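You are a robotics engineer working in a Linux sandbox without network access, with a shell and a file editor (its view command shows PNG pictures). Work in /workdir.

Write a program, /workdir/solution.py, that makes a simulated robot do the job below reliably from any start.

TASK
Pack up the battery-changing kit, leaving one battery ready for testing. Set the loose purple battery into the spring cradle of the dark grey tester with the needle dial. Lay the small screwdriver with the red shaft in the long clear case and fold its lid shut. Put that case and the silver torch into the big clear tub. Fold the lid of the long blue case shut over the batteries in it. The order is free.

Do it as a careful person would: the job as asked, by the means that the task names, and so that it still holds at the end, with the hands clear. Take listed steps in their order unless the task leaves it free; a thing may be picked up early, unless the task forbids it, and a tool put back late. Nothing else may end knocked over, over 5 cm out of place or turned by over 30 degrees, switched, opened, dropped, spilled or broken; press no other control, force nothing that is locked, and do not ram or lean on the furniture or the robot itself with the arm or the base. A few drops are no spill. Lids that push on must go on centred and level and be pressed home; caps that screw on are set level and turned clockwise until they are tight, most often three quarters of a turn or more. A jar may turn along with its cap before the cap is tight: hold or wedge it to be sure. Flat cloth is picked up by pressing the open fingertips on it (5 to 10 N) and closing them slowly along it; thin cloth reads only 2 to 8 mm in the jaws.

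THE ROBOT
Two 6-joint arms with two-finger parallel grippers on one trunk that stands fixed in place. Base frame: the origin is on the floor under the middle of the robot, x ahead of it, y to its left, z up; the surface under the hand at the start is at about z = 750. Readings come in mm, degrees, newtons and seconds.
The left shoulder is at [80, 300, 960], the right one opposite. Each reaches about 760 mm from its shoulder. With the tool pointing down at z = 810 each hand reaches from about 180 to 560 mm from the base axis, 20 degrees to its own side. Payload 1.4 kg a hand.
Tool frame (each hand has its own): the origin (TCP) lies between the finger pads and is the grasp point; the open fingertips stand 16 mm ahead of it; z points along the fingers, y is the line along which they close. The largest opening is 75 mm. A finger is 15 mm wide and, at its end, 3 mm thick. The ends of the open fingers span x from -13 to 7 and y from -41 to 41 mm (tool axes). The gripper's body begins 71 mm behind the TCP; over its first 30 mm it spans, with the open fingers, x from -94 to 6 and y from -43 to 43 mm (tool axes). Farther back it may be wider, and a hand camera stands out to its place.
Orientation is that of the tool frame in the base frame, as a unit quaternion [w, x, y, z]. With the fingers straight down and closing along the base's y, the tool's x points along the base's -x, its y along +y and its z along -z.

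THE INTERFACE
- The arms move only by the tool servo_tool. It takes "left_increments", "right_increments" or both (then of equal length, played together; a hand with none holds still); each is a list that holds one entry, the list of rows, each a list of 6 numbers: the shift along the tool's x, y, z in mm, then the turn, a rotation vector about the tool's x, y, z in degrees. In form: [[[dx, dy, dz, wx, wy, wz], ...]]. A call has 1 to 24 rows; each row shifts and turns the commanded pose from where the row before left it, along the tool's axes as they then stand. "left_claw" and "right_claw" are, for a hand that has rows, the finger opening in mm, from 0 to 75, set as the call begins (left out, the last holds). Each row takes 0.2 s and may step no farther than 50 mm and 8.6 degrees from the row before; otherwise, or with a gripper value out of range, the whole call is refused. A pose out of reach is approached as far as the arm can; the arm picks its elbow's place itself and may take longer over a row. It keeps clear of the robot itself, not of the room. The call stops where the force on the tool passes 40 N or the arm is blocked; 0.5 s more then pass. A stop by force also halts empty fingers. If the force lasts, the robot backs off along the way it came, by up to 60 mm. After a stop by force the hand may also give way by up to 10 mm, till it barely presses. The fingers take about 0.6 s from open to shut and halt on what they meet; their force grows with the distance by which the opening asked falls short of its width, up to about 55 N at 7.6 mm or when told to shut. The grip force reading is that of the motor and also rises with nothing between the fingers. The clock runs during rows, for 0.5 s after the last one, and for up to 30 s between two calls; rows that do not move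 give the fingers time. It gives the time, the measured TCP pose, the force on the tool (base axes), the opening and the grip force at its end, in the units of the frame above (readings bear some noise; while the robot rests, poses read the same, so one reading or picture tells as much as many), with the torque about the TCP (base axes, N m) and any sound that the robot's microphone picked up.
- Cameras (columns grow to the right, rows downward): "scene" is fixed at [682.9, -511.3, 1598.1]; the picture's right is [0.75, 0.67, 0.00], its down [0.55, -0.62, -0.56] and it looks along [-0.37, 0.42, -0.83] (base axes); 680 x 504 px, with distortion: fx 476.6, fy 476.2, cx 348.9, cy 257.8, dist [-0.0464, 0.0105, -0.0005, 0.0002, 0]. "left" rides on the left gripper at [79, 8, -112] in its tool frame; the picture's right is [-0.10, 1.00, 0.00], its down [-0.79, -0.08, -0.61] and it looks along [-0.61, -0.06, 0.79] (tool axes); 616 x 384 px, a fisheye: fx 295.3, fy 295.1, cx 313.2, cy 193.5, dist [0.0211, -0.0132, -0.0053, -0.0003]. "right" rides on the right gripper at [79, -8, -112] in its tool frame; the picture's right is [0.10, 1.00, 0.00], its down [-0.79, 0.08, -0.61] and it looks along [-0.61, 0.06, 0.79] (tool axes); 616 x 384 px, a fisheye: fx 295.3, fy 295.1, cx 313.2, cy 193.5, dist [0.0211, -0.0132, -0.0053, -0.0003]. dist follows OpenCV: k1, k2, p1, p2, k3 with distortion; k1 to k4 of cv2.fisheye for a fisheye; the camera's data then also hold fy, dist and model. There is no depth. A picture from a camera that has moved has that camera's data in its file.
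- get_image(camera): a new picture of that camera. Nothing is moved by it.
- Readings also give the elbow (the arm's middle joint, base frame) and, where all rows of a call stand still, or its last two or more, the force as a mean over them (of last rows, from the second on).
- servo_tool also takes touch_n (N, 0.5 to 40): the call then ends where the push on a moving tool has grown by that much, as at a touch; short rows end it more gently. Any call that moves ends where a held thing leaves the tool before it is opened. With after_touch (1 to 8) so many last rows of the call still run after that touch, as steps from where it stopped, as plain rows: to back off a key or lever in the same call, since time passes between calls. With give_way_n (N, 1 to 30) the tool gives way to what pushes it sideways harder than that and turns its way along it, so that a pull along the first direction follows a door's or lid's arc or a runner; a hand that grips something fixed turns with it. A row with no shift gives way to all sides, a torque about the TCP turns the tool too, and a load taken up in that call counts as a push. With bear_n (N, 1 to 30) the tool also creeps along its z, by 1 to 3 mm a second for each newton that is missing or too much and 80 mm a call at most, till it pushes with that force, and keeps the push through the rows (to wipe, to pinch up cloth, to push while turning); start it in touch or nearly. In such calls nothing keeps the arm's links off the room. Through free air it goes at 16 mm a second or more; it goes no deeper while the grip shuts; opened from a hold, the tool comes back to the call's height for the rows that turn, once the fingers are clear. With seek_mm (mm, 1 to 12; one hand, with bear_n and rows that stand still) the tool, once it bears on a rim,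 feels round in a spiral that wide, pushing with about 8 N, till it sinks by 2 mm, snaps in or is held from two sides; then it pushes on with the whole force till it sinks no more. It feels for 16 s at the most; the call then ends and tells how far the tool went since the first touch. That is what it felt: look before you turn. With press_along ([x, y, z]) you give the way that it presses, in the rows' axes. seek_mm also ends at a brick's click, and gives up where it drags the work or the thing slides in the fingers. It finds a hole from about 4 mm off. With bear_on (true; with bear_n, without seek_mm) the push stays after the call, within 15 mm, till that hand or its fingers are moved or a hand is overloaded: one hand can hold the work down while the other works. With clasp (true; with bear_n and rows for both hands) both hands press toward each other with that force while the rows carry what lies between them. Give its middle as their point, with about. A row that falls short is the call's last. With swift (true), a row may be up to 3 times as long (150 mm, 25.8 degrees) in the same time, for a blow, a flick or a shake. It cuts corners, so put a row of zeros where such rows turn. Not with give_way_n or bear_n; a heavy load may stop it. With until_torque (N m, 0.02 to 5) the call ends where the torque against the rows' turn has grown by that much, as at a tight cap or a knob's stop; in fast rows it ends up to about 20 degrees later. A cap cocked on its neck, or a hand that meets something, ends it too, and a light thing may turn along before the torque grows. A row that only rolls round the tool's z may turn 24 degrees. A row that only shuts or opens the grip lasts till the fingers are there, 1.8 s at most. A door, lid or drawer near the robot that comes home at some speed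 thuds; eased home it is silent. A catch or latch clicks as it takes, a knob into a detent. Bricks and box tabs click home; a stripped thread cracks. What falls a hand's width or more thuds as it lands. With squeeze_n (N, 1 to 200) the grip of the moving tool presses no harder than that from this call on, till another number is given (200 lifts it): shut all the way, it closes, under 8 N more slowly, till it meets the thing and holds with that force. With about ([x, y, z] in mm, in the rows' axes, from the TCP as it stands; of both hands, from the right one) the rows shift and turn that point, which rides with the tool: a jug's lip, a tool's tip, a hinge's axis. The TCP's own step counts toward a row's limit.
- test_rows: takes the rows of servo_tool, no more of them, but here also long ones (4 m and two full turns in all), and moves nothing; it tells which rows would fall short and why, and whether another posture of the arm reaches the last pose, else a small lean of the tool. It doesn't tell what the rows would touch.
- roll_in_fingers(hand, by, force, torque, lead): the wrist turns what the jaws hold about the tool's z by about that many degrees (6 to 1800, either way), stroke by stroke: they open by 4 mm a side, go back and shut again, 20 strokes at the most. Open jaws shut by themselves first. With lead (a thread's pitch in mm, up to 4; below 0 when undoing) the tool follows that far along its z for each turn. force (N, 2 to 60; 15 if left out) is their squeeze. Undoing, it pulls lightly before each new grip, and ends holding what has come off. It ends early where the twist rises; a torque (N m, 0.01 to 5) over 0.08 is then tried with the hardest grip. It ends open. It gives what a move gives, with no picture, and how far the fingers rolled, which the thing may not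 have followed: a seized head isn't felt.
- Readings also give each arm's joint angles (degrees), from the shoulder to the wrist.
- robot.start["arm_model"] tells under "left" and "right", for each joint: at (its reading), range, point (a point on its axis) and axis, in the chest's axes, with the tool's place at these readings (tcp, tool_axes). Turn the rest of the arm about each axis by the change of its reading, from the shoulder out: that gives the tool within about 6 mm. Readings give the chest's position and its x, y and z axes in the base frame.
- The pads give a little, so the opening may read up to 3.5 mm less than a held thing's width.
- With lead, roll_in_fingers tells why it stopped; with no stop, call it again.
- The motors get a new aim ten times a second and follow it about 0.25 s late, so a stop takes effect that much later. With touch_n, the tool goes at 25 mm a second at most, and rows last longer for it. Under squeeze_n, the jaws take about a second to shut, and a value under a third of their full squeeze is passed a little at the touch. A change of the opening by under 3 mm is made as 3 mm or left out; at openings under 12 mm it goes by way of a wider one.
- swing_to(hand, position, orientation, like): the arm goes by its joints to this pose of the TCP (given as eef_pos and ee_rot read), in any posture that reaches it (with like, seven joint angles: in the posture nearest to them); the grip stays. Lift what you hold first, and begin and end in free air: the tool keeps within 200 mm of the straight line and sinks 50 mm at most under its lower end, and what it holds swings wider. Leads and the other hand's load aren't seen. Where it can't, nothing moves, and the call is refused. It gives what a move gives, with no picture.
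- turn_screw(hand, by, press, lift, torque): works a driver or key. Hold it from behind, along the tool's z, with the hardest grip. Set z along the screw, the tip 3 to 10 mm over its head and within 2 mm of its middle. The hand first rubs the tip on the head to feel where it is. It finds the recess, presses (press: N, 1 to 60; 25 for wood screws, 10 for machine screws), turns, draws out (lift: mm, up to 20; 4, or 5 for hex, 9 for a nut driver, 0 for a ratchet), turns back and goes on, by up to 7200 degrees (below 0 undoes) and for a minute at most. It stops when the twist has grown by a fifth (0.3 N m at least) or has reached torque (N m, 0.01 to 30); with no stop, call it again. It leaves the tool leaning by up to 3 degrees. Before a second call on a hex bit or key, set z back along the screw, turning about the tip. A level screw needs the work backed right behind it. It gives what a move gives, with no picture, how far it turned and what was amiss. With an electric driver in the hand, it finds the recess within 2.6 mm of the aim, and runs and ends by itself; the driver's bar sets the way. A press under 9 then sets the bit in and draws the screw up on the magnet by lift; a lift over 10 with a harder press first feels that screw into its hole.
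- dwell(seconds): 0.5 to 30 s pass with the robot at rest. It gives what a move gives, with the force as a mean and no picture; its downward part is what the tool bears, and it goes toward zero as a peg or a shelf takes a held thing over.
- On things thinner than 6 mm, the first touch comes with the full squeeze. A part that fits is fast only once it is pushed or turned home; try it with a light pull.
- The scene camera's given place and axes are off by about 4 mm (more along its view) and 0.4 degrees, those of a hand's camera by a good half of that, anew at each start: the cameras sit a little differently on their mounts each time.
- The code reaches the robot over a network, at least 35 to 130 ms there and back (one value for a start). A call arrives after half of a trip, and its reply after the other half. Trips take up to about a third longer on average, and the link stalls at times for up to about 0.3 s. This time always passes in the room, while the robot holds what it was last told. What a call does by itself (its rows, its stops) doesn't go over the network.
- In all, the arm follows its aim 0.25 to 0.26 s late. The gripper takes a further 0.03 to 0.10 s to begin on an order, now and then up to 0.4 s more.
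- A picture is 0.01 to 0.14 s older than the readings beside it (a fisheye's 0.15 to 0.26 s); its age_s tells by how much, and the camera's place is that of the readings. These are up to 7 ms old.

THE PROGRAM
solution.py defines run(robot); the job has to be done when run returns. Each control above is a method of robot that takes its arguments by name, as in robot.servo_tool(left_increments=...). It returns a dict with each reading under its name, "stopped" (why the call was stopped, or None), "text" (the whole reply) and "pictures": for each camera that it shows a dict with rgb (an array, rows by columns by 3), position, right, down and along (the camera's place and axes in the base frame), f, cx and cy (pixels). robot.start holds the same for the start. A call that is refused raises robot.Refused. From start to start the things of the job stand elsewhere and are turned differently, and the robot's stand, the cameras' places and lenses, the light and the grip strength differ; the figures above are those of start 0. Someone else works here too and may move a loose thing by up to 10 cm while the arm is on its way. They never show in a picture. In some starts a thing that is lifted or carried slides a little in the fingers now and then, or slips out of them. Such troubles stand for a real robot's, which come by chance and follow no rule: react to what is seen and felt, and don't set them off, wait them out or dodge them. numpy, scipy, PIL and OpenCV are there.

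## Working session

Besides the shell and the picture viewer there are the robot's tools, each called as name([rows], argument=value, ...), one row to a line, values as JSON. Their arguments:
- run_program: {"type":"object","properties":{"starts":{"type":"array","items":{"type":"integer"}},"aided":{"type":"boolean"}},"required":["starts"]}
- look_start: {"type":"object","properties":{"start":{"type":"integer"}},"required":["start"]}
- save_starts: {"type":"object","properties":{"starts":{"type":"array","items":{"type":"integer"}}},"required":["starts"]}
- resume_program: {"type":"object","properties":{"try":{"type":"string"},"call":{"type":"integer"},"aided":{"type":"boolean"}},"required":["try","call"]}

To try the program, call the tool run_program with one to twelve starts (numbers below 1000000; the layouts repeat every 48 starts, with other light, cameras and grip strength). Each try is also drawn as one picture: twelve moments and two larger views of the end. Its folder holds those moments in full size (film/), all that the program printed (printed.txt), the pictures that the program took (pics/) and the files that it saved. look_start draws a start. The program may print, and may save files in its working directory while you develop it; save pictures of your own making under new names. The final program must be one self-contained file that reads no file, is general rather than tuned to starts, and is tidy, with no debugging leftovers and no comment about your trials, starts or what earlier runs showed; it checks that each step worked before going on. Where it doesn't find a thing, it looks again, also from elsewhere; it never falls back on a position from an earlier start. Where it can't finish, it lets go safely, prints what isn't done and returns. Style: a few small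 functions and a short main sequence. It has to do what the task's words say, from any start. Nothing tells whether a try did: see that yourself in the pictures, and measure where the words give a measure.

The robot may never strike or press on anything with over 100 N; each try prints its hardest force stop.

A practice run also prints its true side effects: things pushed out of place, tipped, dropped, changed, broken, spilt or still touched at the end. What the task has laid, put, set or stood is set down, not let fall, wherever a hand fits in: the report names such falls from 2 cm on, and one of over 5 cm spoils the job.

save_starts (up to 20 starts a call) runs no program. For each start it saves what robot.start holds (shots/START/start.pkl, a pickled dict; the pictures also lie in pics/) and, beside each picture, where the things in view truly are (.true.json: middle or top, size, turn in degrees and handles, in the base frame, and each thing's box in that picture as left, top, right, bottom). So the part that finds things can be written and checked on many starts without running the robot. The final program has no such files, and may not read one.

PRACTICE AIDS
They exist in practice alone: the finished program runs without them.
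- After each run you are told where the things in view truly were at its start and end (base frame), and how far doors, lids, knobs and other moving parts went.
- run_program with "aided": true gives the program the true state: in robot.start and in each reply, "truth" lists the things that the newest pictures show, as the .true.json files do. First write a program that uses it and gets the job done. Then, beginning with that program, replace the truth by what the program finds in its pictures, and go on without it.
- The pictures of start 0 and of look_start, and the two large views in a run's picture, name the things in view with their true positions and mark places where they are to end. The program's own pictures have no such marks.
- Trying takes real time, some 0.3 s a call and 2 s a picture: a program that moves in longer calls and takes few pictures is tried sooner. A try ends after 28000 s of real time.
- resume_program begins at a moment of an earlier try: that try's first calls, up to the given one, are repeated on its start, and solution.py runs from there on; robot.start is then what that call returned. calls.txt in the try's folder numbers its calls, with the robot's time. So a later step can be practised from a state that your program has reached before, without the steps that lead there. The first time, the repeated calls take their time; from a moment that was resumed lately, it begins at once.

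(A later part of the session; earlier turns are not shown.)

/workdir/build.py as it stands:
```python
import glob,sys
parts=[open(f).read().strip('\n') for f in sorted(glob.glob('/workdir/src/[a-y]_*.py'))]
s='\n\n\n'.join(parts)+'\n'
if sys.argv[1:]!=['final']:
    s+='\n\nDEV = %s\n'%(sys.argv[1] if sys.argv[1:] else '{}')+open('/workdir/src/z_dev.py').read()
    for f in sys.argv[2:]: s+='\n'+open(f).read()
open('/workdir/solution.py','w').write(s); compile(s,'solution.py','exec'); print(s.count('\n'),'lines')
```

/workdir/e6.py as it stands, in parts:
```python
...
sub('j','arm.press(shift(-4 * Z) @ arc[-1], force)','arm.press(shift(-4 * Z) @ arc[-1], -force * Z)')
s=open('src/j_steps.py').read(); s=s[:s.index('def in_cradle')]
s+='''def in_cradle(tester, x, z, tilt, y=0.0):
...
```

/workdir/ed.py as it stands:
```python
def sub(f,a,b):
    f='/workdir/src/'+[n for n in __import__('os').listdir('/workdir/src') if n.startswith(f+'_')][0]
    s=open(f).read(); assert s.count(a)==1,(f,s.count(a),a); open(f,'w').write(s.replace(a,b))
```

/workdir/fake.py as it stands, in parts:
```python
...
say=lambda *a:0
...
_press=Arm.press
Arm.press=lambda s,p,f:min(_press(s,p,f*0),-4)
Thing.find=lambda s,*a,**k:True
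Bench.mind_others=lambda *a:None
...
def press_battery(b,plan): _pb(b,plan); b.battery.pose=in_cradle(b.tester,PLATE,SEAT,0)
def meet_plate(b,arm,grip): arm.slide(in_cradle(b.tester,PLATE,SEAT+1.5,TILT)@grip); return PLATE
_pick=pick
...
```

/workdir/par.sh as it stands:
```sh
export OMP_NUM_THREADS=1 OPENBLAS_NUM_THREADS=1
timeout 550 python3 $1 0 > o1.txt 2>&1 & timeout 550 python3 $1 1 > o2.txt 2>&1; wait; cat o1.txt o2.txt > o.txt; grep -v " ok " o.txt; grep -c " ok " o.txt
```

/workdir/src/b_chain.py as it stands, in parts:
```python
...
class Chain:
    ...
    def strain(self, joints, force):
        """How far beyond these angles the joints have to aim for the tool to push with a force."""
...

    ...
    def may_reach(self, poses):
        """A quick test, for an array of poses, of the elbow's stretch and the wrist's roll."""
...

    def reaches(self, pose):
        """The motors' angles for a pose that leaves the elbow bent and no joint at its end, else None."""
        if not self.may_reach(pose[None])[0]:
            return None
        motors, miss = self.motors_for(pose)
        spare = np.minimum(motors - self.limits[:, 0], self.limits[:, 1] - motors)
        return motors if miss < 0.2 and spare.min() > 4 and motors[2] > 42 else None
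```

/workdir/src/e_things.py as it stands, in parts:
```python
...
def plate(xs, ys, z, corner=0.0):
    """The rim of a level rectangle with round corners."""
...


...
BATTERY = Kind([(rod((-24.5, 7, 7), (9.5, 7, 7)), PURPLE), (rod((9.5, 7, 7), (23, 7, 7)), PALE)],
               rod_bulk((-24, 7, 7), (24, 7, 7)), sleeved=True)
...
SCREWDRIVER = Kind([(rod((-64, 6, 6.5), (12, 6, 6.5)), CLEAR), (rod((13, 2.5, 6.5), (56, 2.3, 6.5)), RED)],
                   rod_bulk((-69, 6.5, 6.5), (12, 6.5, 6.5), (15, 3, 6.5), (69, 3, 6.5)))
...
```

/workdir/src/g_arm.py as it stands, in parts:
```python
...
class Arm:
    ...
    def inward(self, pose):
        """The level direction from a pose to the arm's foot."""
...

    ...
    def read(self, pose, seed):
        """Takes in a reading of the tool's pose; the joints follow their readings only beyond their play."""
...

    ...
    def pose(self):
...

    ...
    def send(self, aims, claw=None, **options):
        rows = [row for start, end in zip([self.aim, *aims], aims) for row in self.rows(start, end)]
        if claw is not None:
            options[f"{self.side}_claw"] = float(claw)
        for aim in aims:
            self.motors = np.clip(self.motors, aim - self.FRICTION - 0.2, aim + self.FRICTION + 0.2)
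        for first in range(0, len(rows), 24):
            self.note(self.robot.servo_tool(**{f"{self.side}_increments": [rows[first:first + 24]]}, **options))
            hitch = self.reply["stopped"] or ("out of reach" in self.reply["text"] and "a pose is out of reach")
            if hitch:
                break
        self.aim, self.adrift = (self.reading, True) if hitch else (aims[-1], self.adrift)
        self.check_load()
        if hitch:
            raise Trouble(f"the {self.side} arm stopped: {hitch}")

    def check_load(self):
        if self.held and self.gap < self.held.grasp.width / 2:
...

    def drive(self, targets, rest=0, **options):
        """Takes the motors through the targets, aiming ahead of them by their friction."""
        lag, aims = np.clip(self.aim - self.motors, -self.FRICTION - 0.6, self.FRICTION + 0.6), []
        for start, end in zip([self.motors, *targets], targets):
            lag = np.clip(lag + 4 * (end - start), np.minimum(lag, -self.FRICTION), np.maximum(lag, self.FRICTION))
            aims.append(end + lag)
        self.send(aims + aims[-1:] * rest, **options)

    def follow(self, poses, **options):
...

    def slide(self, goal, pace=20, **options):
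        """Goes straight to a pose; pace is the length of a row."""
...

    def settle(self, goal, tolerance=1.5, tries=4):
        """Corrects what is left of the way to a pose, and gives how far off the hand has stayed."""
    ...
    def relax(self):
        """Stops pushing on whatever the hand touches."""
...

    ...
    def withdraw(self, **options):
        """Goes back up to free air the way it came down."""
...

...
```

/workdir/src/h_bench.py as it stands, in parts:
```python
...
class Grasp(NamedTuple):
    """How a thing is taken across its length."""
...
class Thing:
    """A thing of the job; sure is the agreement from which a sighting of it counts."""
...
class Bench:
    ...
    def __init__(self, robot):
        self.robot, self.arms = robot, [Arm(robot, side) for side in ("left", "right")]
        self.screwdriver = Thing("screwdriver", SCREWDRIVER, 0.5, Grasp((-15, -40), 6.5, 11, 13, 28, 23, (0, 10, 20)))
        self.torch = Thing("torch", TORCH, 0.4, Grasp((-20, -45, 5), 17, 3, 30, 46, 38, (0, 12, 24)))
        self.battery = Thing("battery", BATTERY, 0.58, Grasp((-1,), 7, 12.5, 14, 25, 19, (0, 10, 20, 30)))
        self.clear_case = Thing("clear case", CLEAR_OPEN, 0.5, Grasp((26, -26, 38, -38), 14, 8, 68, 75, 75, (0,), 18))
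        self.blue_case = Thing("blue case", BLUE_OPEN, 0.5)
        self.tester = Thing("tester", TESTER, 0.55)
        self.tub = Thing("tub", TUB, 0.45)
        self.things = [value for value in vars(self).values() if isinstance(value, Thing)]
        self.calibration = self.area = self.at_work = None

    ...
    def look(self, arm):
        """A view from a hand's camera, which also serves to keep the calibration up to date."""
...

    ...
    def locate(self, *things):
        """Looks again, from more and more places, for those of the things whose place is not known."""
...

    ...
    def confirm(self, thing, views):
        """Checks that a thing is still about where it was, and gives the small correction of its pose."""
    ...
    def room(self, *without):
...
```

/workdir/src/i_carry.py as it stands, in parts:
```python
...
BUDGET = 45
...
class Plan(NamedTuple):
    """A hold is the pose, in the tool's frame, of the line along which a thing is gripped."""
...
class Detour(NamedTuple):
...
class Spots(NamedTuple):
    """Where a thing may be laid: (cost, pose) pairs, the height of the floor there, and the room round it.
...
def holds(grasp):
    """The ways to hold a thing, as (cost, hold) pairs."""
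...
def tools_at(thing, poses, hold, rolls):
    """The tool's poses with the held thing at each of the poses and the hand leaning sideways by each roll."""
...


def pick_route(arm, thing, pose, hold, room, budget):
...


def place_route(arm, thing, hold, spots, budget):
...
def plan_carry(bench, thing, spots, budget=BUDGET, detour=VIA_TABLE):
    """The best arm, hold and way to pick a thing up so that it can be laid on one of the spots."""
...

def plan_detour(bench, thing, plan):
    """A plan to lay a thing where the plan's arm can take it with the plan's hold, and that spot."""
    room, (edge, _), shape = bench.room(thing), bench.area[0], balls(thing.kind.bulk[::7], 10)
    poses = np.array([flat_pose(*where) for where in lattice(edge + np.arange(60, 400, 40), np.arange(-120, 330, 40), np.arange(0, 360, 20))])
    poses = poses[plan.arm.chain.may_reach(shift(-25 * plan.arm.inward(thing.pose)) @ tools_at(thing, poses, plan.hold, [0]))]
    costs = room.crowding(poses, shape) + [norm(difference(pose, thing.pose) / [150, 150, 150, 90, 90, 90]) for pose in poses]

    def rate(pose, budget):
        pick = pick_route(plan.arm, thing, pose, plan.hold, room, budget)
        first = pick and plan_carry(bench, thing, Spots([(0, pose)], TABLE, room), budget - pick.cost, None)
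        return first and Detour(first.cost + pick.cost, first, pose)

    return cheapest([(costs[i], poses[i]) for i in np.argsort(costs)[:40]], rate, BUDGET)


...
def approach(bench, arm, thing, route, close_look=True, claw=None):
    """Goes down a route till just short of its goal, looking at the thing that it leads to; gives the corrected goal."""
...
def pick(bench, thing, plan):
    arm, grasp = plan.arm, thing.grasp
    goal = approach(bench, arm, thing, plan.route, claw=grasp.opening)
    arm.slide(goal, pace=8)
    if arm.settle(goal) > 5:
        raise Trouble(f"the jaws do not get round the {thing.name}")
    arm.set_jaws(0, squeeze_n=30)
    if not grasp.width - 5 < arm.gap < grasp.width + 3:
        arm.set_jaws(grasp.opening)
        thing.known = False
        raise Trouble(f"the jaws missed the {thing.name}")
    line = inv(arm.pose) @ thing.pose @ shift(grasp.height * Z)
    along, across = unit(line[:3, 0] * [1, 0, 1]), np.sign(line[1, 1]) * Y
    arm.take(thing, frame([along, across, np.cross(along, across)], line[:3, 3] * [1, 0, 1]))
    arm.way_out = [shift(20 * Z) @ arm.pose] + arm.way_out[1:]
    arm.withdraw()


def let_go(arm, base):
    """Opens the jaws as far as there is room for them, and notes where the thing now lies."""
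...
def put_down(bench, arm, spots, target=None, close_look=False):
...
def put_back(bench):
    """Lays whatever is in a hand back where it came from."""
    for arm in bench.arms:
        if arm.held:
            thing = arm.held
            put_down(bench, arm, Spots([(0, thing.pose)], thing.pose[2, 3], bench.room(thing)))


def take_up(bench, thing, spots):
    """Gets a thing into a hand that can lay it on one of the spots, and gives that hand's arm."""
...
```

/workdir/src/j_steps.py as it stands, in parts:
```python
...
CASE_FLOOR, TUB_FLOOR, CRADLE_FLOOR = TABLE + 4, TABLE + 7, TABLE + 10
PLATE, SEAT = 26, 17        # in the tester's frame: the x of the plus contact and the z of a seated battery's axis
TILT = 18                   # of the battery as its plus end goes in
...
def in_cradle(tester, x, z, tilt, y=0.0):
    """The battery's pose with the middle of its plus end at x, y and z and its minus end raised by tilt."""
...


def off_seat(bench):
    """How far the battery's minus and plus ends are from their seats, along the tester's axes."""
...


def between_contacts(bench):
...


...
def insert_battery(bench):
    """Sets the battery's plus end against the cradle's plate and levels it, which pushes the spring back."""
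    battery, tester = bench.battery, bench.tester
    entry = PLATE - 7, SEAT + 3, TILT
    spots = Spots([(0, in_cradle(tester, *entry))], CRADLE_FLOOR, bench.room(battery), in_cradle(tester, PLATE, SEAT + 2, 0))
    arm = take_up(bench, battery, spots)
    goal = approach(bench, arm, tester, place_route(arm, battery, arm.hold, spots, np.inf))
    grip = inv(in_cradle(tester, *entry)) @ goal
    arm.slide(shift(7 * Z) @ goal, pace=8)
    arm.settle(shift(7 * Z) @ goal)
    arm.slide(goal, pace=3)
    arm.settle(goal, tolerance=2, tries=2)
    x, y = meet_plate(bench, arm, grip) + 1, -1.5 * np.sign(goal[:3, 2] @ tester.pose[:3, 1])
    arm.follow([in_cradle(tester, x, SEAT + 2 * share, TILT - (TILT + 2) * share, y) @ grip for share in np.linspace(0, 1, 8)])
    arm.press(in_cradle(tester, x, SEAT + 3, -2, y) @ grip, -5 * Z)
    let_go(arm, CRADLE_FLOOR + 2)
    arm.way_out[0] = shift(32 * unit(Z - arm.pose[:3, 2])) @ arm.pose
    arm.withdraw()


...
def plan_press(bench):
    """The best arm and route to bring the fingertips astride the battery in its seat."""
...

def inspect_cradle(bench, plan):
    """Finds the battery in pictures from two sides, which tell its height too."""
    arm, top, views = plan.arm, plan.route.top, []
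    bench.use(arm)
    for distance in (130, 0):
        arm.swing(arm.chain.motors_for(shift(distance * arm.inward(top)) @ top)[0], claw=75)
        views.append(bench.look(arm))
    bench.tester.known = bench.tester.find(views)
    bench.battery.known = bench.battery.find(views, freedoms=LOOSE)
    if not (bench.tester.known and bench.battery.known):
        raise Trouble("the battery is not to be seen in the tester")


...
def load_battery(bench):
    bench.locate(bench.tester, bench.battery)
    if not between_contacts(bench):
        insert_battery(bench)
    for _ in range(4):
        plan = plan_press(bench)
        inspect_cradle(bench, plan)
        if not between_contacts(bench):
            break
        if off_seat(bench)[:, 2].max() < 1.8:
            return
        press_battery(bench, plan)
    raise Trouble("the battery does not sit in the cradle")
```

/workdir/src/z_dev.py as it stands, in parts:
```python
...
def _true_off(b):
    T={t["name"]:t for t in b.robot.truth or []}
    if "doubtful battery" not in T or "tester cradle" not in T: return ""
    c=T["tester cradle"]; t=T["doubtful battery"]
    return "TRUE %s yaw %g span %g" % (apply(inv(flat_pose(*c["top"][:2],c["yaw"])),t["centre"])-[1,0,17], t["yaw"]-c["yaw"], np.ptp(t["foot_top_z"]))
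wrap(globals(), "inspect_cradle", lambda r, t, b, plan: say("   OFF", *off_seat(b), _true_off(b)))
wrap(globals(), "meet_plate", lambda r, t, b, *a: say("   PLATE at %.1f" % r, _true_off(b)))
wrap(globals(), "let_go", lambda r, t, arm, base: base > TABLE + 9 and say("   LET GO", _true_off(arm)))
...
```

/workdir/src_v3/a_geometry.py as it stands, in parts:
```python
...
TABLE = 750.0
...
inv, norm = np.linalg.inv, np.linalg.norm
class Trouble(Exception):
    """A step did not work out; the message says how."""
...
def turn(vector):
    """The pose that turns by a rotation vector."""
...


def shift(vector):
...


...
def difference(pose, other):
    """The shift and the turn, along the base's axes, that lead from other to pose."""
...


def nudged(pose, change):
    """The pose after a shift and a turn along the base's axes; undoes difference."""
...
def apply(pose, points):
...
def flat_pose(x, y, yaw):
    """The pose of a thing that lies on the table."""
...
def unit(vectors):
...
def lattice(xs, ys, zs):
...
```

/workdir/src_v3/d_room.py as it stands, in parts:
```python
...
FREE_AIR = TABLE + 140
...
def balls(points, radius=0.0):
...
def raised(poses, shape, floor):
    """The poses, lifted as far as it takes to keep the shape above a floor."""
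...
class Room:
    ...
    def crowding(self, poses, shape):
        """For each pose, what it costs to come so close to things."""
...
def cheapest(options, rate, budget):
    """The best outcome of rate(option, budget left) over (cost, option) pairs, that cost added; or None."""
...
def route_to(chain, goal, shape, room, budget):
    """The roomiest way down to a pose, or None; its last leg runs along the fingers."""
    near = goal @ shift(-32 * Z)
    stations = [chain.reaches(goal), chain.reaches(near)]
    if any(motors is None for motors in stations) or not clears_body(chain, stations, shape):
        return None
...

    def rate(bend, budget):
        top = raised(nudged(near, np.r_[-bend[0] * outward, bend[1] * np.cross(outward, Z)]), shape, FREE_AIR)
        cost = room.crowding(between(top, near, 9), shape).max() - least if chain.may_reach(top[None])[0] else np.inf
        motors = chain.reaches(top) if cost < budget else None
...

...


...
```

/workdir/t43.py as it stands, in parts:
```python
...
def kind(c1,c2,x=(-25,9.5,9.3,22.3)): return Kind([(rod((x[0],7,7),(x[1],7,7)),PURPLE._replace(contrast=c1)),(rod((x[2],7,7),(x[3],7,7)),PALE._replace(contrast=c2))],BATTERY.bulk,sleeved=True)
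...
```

View /workdir/v/a.png

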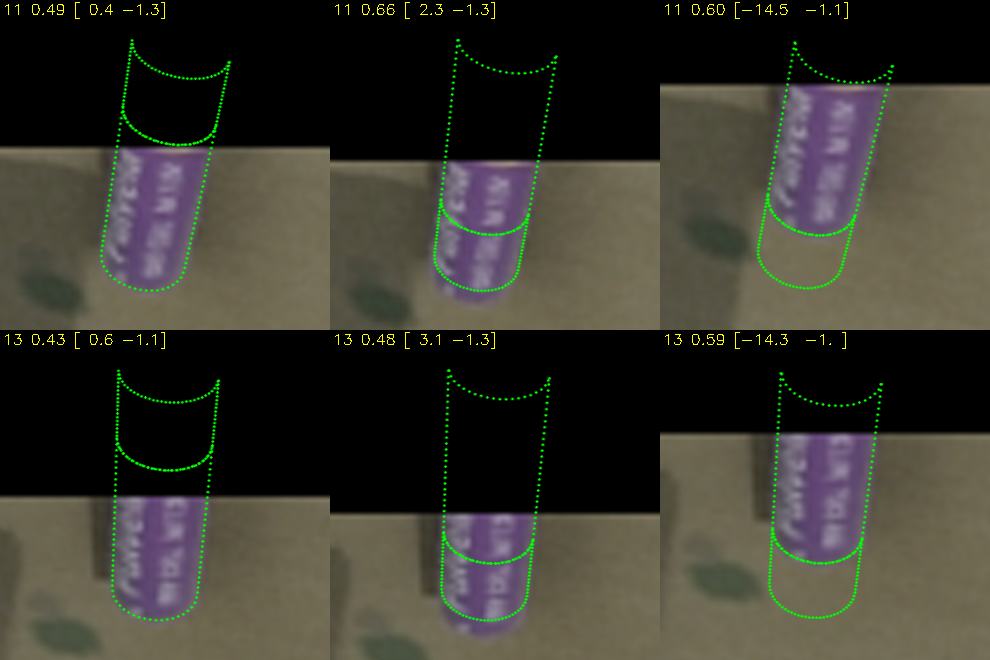

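```bash
cd /workdir && rm -rf src_v4 && cp -r src src_v4 && cat > e7.py <<'E'
from ed import sub
sub('b','''    def reaches(self, pose):''','''    def sees(self, pose, point):
        """Whether a point lies well within the picture of the hand's camera."""
        right, down, along = apply(inv(pose @ self.mount), point)
        return abs(down) < 0.54 * along and abs(right) < along

    def reaches(self, pose):''')
sub('d','''    """The roomiest way down to a pose, or None; its last leg runs along the fingers."""''','''    """The roomiest way down to a pose, or None; the camera sees that pose from its top, and its last leg runs along the fingers."""''')
sub('d','''        top = raised(nudged(near, np.r_[-bend[0] * outward, bend[1] * np.cross(outward, Z)]), shape, FREE_AIR)
        cost =''','''        for back in (0, 35, 70, 105):
            top = raised(nudged(near @ shift(-back * Z), np.r_[-bend[0] * outward, bend[1] * np.cross(outward, Z)]), shape, FREE_AIR)
            if chain.sees(top, goal[:3, 3]):
                break
        cost =''')
sub('g','''        self.check_load()
        if hitch:
            raise''','''        self.check_load()
        if hitch and "left the tool" in hitch:
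            self.send(aims[np.argmin(norm(np.subtract(aims, self.reading), axis=1)):])
        elif hitch:
            raise''')
sub('g','''    def drive(self, targets, rest=0, **options):
        """Takes the motors through the targets, aiming ahead of them by their friction."""
        lag, aims = np.clip(self.aim - self.motors, -self.FRICTION - 0.6, self.FRICTION + 0.6), []
        for start, end in zip([self.motors, *targets], targets):
            lag = np.clip(lag + 4 * (end - start), np.minimum(lag, -self.FRICTION), np.maximum(lag, self.FRICTION))
            aims.append(end + lag)
''','''    def drive(self, targets, rest=0, forces=None, **options):
        """Takes the motors through the targets, aiming ahead of them by their friction and by the force to bear with at each."""
        lag, aims = np.clip(self.aim - self.motors, -self.FRICTION - 0.6, self.FRICTION + 0.6), []
        for start, end, force in zip([self.motors, *targets], targets, forces or itertools.repeat(0 * Z)):
            lag = np.clip(lag + 4 * (end - start), np.minimum(lag, -self.FRICTION), np.maximum(lag, self.FRICTION))
            aims.append(end + lag + self.chain.strain(end, force))
''')
sub('h','Thing("screwdriver", SCREWDRIVER, 0.5,','Thing("screwdriver", SCREWDRIVER, 0.65,')
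sub('h','Thing("battery", BATTERY, 0.58, Grasp((-1,),','Thing("battery", BATTERY, 0.6, Grasp((-6, 0),')
sub('i','''def plan_detour(bench, thing, plan):
    """A plan to lay a thing where the plan's arm can take it with the plan's hold, and that spot."""
    room, (edge, _), shape = bench.room(thing), bench.area[0], balls(thing.kind.bulk[::7], 10)
    poses = np.array([flat_pose(*where) for where in lattice(edge + np.arange(60, 400, 40), np.arange(-120, 330, 40), np.arange(0, 360, 20))])
    poses = poses[plan.arm.chain.may_reach(shift(-25 * plan.arm.inward(thing.pose)) @ tools_at(thing, poses, plan.hold, [0]))]
    costs = room.crowding(poses, shape) + [norm(difference(pose, thing.pose) / [150, 150, 150, 90, 90, 90]) for pose in poses]

    def rate(pose, budget):
        pick = pick_route(plan.arm, thing, pose, plan.hold, room, budget)
        first = pick and plan_carry(bench, thing, Spots([(0, pose)], TABLE, room), budget - pick.cost, None)
        return first and Detour(first.cost + pick.cost, first, pose)

    return cheapest([(costs[i], poses[i]) for i in np.argsort(costs)[:40]], rate, BUDGET)
''','''def plan_pick(bench, thing, pose, room):
    """The best arm, hold and way to get the jaws round a thing at a pose."""
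    def rate(option, budget):
        route = pick_route(option[0], thing, pose, option[1], room, budget)
        return route and Plan(route.cost, *option, route)

    plan = cheapest([(2 * cost, (arm, hold)) for arm in bench.arms for cost, hold in holds(thing.grasp)], rate, 2 * BUDGET)
    if not plan:
        raise Trouble(f"neither hand reaches the {thing.name}")
    return plan


def table_spots(bench, thing, arm, hold):
    """Free places on the table, near to a thing's last one, where an arm can have it with a hold."""
    room, (edge, _), shape = bench.room(thing), bench.area[0], balls(thing.kind.bulk[::7], 10)
    poses = np.array([flat_pose(*where) for where in lattice(edge + np.arange(60, 400, 40), np.arange(-320, 330, 40), np.arange(0, 360, 20))])
    poses = poses[arm.chain.may_reach(shift(-25 * arm.inward(thing.pose)) @ tools_at(thing, poses, hold, [0]))]
    costs = room.crowding(poses, shape) + [norm(difference(pose, thing.pose) / [150, 150, 150, 90, 90, 90]) for pose in poses]
    return Spots([(costs[i], poses[i]) for i in np.argsort(costs)[:40]], TABLE, room)


def plan_detour(bench, thing, plan):
    """A plan to lay a thing where the plan's arm can take it with the plan's hold, and that spot."""
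    spots = table_spots(bench, thing, plan.arm, plan.hold)

    def rate(pose, budget):
        pick = pick_route(plan.arm, thing, pose, plan.hold, spots.room, budget)
        first = pick and plan_carry(bench, thing, spots._replace(poses=[(0, pose)]), budget - pick.cost, None)
        return first and Detour(first.cost + pick.cost, first, pose)

    return cheapest(spots.poses, rate, BUDGET)
''')
sub('i','''arm.way_out[1:]
    arm.withdraw()
''','''arm.way_out[1:]
''')
sub('i','''    """Lays whatever is in a hand back where it came from."""
    for arm in bench.arms:
        if arm.held:
            thing = arm.held
            put_down(bench, arm, Spots([(0, thing.pose)], thing.pose[2, 3], bench.room(thing)))
''','''    """Lays whatever is in a hand back on the table."""
    for arm in bench.arms:
        if arm.held:
            put_down(bench, arm, table_spots(bench, arm.held, arm, arm.hold))
''')
s=open('src/j_steps.py').read()
s=s[:s.index('def meet_plate')]+'''def rock(bench, arm, grip, tilts, bearings):
    """Turns the battery about its plus end through the tilts, bearing down on it by as many newtons."""
    tester = bench.tester
    aside = -1.5 * np.sign(arm.pose[:3, 2] @ tester.pose[:3, 1])
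    arm.follow([in_cradle(tester, PLATE + 1, SEAT + 1, tilt, aside) @ grip for tilt in tilts],
               forces=[bearing * (0.2 * tester.pose[:3, 0] - Z) for bearing in bearings], rest=2)


def meet_plate(bench, arm, grip):
    """Slides the battery along the cradle till its plus end meets the plate."""
    for lift in (2, 3.5, 2, 5):
        arm.slide(in_cradle(bench.tester, PLATE + 2, SEAT + lift, TILT) @ grip, pace=3, rest=2)
        bench.confirm(bench.tester, [bench.look(arm)])
        plus_end = apply(inv(bench.tester.pose) @ arm.pose @ inv(grip), [25, 0, 7])
        if plus_end[0] > PLATE - 1.5:
            return plus_end
    raise Trouble("the battery does not get to the plate")


def insert_battery(bench):
    """Sets the battery's plus end against the cradle's plate and levels it, which pushes the spring back."""
    battery, tester = bench.battery, bench.tester
    entry = PLATE - 6, SEAT + 3, TILT
    spots = Spots([(0, in_cradle(tester, *entry))], CRADLE_FLOOR, bench.room(battery), in_cradle(tester, PLATE, SEAT + 2, 0))
    arm = take_up(bench, battery, spots)
    goal = approach(bench, arm, tester, place_route(arm, battery, arm.hold, spots, np.inf))
    grip = inv(in_cradle(tester, *entry)) @ goal
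    arm.slide(shift(7 * Z) @ goal, pace=8)
    arm.settle(shift(7 * Z) @ goal)
    arm.slide(goal, pace=3)
    arm.settle(goal, tolerance=2, tries=2)
    meet_plate(bench, arm, grip)
    rock(bench, arm, grip, (TILT, 16, 14, 12, 10, 8, 6, 4, 2), (1.5, 2, 3, 4.5, 6, 6, 6, 6, 6))
    let_go(arm, CRADLE_FLOOR + 2)
    arm.way_out[0] = shift(32 * unit(Z - arm.pose[:3, 2])) @ arm.pose
    arm.withdraw()


def free_battery(bench):
    """Takes a battery that lies askew out of the cradle, minus end first so that the spring lets go of it."""
    battery = bench.battery
    plan = plan_pick(bench, battery, battery.pose, bench.room(battery))
    pick(bench, battery, plan)
    arm, pivot = plan.arm, battery.pose @ shift([25, 0, 7])
    arm.follow([pivot @ turn(tilt * Y) @ inv(pivot) @ arm.pose for tilt in (0, 5, 10, 15, 20)], forces=5 * [-4 * Z])
    arm.relax()
    arm.way_out[0] = shift(20 * Z) @ arm.pose
    put_back(bench)


ASTRIDE = Grasp((0,), 7, 21, 9, 9, 9, (0, 10, 19, 27, 35, 43))


'''+s[s.index('def inspect_cradle'):]
s=s.replace('PLATE, SEAT = 26, 17','PLATE, SEAT = 25, 17')
s=s.replace('''    bench.locate(bench.tester, bench.battery)
    if not between_contacts(bench):
        insert_battery(bench)
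    for _ in range(4):
        plan = plan_press(bench)
''','''    battery, tester = bench.battery, bench.tester
    bench.locate(tester, battery)
    if not between_contacts(bench):
        if np.all(abs(off_seat(bench)) < 15):
            free_battery(bench)
        insert_battery(bench)
    for _ in range(4):
        plan = plan_pick(bench, Thing("cradle", BATTERY, 0, ASTRIDE), in_cradle(tester, PLATE, SEAT, 0), bench.room(battery))
''')
open('src/j_steps.py','w').write(s)
sub('z','-[1,0,17]','-[0,0,17]')
sub('z','''say("   PLATE at %.1f" % r, _true_off(b))''','''say("   PLATE at", r, _true_off(b))''')
s=open('fake.py').read()
s=s.replace("Arm.press=lambda s,p,f:min(_press(s,p,f*0),-4)","Arm.press=lambda s,p,f:min(_press(s,p,f*0),-4)\nChain.strain=lambda s,q,f:0*q")
open('fake.py','w').write(s)
E
python3 e7.py && bash par.sh fake.py; grep -c "batte:., *'batte" o.txt; sort -k1 -n o.txt | cut -c1-130 | head -60
```

```text
stow_case: neither hand reaches into the tub
stow_torch: neither hand can take the torch to its place
20 [True, True, True, True, False, False] ['screw:l', 'batte:l', 'batte:l'] sim 36+133 calls 84 cpu 3.9
stow_case: neither hand can take the clear case to its place
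42 [True, True, True, True, False, True] ['screw:r', 'batte:l', 'batte:l', 'torch:r'] sim 36+162 calls 99 cpu 6.2
46
0
0 ok ['screw:l', 'batte:l', 'batte:l', 'clear:l', 'clear:r', 'torch:r'] sim 36+221 calls 129 cpu 5.5
stow_case: neither hand can take the clear case to its place
stow_case: neither hand reaches into the tub
stow_torch: neither hand can take the torch to its place
1 ok ['screw:l', 'batte:l', 'clear:l', 'torch:r'] sim 38+161 calls 98 cpu 3.1
2 ok ['screw:l', 'batte:l', 'batte:l', 'clear:l', 'clear:r', 'torch:r'] sim 36+219 calls 125 cpu 5.6
3 ok ['screw:l', 'batte:l', 'batte:l', 'clear:l', 'clear:r', 'torch:r'] sim 36+212 calls 124 cpu 4.5
4 ok ['screw:r', 'batte:l', 'batte:l', 'clear:l', 'clear:r', 'torch:r'] sim 36+225 calls 125 cpu 6.6
5 ok ['screw:l', 'batte:l', 'clear:l', 'torch:l'] sim 38+153 calls 96 cpu 3.1
6 ok ['screw:l', 'batte:l', 'batte:l', 'clear:l', 'clear:r', 'torch:r'] sim 37+220 calls 128 cpu 5.6
7 ok ['screw:l', 'batte:l', 'batte:l', 'clear:l', 'torch:r'] sim 37+179 calls 110 cpu 3.9
8 ok ['screw:l', 'batte:l', 'clear:l', 'torch:r'] sim 38+163 calls 98 cpu 4.5
9 ok ['screw:l', 'batte:l', 'clear:l', 'torch:l'] sim 38+179 calls 109 cpu 3.3
10 ok ['screw:l', 'batte:l', 'batte:l', 'clear:l', 'clear:r', 'torch:r'] sim 36+203 calls 122 cpu 7.9
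11 ok ['screw:l', 'batte:l', 'clear:l', 'clear:r', 'torch:r'] sim 36+185 calls 111 cpu 4.9
12 ok ['screw:l', 'batte:l', 'clear:l', 'torch:r'] sim 36+162 calls 99 cpu 3.8
13 ok ['screw:l', 'batte:l', 'clear:l', 'clear:r', 'torch:r'] sim 36+191 calls 112 cpu 4.1
14 ok ['screw:l', 'batte:l', 'clear:l', 'clear:r', 'torch:r'] sim 36+186 calls 112 cpu 5.1
15 ok ['screw:l', 'batte:l', 'clear:l', 'clear:r', 'torch:r'] sim 36+179 calls 109 cpu 3.9
16 ok ['screw:l', 'batte:l', 'batte:l', 'clear:l', 'clear:r', 'torch:r'] sim 37+221 calls 126 cpu 5.9
17 ok ['screw:l', 'batte:l', 'clear:l', 'clear:r', 'torch:r'] sim 36+183 calls 110 cpu 3.6
18 ok ['screw:l', 'batte:l', 'clear:l', 'clear:r', 'torch:r'] sim 36+182 calls 111 cpu 4.3
19 ok ['screw:l', 'batte:l', 'clear:l', 'clear:l', 'torch:l'] sim 37+174 calls 108 cpu 4.3
20 [True, True, True, True, False, False] ['screw:l', 'batte:l', 'batte:l'] sim 36+133 calls 84 cpu 3.9
21 ok ['screw:l', 'batte:l', 'batte:l', 'clear:l', 'clear:r', 'torch:r'] sim 36+211 calls 125 cpu 7.2
22 ok ['screw:l', 'batte:l', 'batte:l', 'clear:r', 'torch:r'] sim 36+191 calls 113 cpu 3.3
23 ok ['screw:l', 'batte:l', 'batte:l', 'clear:l', 'clear:r', 'torch:r'] sim 36+199 calls 121 cpu 5.5
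24 ok ['screw:l', 'batte:l', 'batte:l', 'clear:l', 'clear:r', 'torch:r'] sim 36+211 calls 126 cpu 5.2
25 ok ['screw:l', 'batte:l', 'batte:l', 'clear:r', 'clear:r', 'torch:r'] sim 36+206 calls 124 cpu 5.9
26 ok ['screw:l', 'batte:l', 'batte:l', 'clear:l', 'clear:r', 'torch:r'] sim 37+208 calls 123 cpu 5.1
27 ok ['screw:l', 'batte:l', 'clear:l', 'clear:r', 'torch:r'] sim 36+181 calls 111 cpu 4.2
28 ok ['screw:l', 'batte:l', 'clear:l', 'clear:r', 'torch:r'] sim 37+183 calls 109 cpu 3.7
29 ok ['screw:l', 'batte:l', 'batte:l', 'clear:l', 'torch:l'] sim 38+176 calls 108 cpu 4.2
30 ok ['screw:l', 'batte:l', 'batte:l', 'clear:l', 'clear:r', 'torch:r'] sim 36+221 calls 127 cpu 7.4
31 ok ['screw:l', 'batte:l', 'batte:l', 'clear:l', 'clear:r', 'torch:r'] sim 38+211 calls 124 cpu 6.6
32 ok ['screw:r', 'batte:l', 'clear:l', 'clear:r', 'torch:r'] sim 36+190 calls 113 cpu 4.2
33 ok ['screw:l', 'batte:l', 'batte:l', 'clear:l', 'clear:r', 'torch:r'] sim 36+210 calls 124 cpu 4.9
34 ok ['screw:l', 'batte:l', 'batte:l', 'clear:l', 'torch:r'] sim 38+193 calls 116 cpu 5.4
35 ok ['screw:l', 'batte:l', 'batte:l', 'clear:l', 'clear:r', 'torch:r'] sim 37+213 calls 123 cpu 5.8
36 ok ['screw:l', 'batte:l', 'clear:l', 'clear:r', 'torch:r'] sim 36+191 calls 111 cpu 4.8
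37 ok ['screw:l', 'batte:l', 'clear:l', 'clear:r', 'torch:r'] sim 37+204 calls 116 cpu 4.1
38 ok ['screw:l', 'batte:l', 'clear:l', 'clear:r', 'torch:r'] sim 36+194 calls 112 cpu 3.5
39 ok ['screw:l', 'batte:l', 'clear:l', 'torch:l'] sim 38+158 calls 97 cpu 3.3
40 ok ['screw:l', 'batte:l', 'batte:l', 'clear:l', 'clear:r', 'torch:r'] sim 36+214 calls 125 cpu 5.7
41 ok ['screw:l', 'batte:l', 'batte:l', 'clear:l', 'clear:r', 'torch:r'] sim 37+212 calls 124 cpu 7.2
42 [True, True, True, True, False, True] ['screw:r', 'batte:l', 'batte:l', 'torch:r'] sim 36+162 calls 99 cpu 6.2
43 ok ['screw:l', 'batte:l', 'clear:l', 'torch:r'] sim 36+163 calls 98 cpu 2.9
44 ok ['screw:l', 'batte:l', 'clear:l', 'clear:r', 'torch:r'] sim 37+186 calls 112 cpu 3.8
45 ok ['screw:l', 'batte:l', 'batte:l', 'clear:l', 'clear:r', 'torch:r'] sim 36+202 calls 122 cpu 6.6
46 ok ['screw:l', 'batte:l', 'clear:l', 'torch:r'] sim 36+153 calls 97 cpu 3.0
47 ok ['screw:l', 'batte:l', 'batte:l', 'clear:l', 'clear:r', 'torch:r'] sim 37+217 calls 126 cpu 6.7
```

```bash
cd /workdir && python3 build.py "dict(states=1)"
```

```text
1740 lines
```

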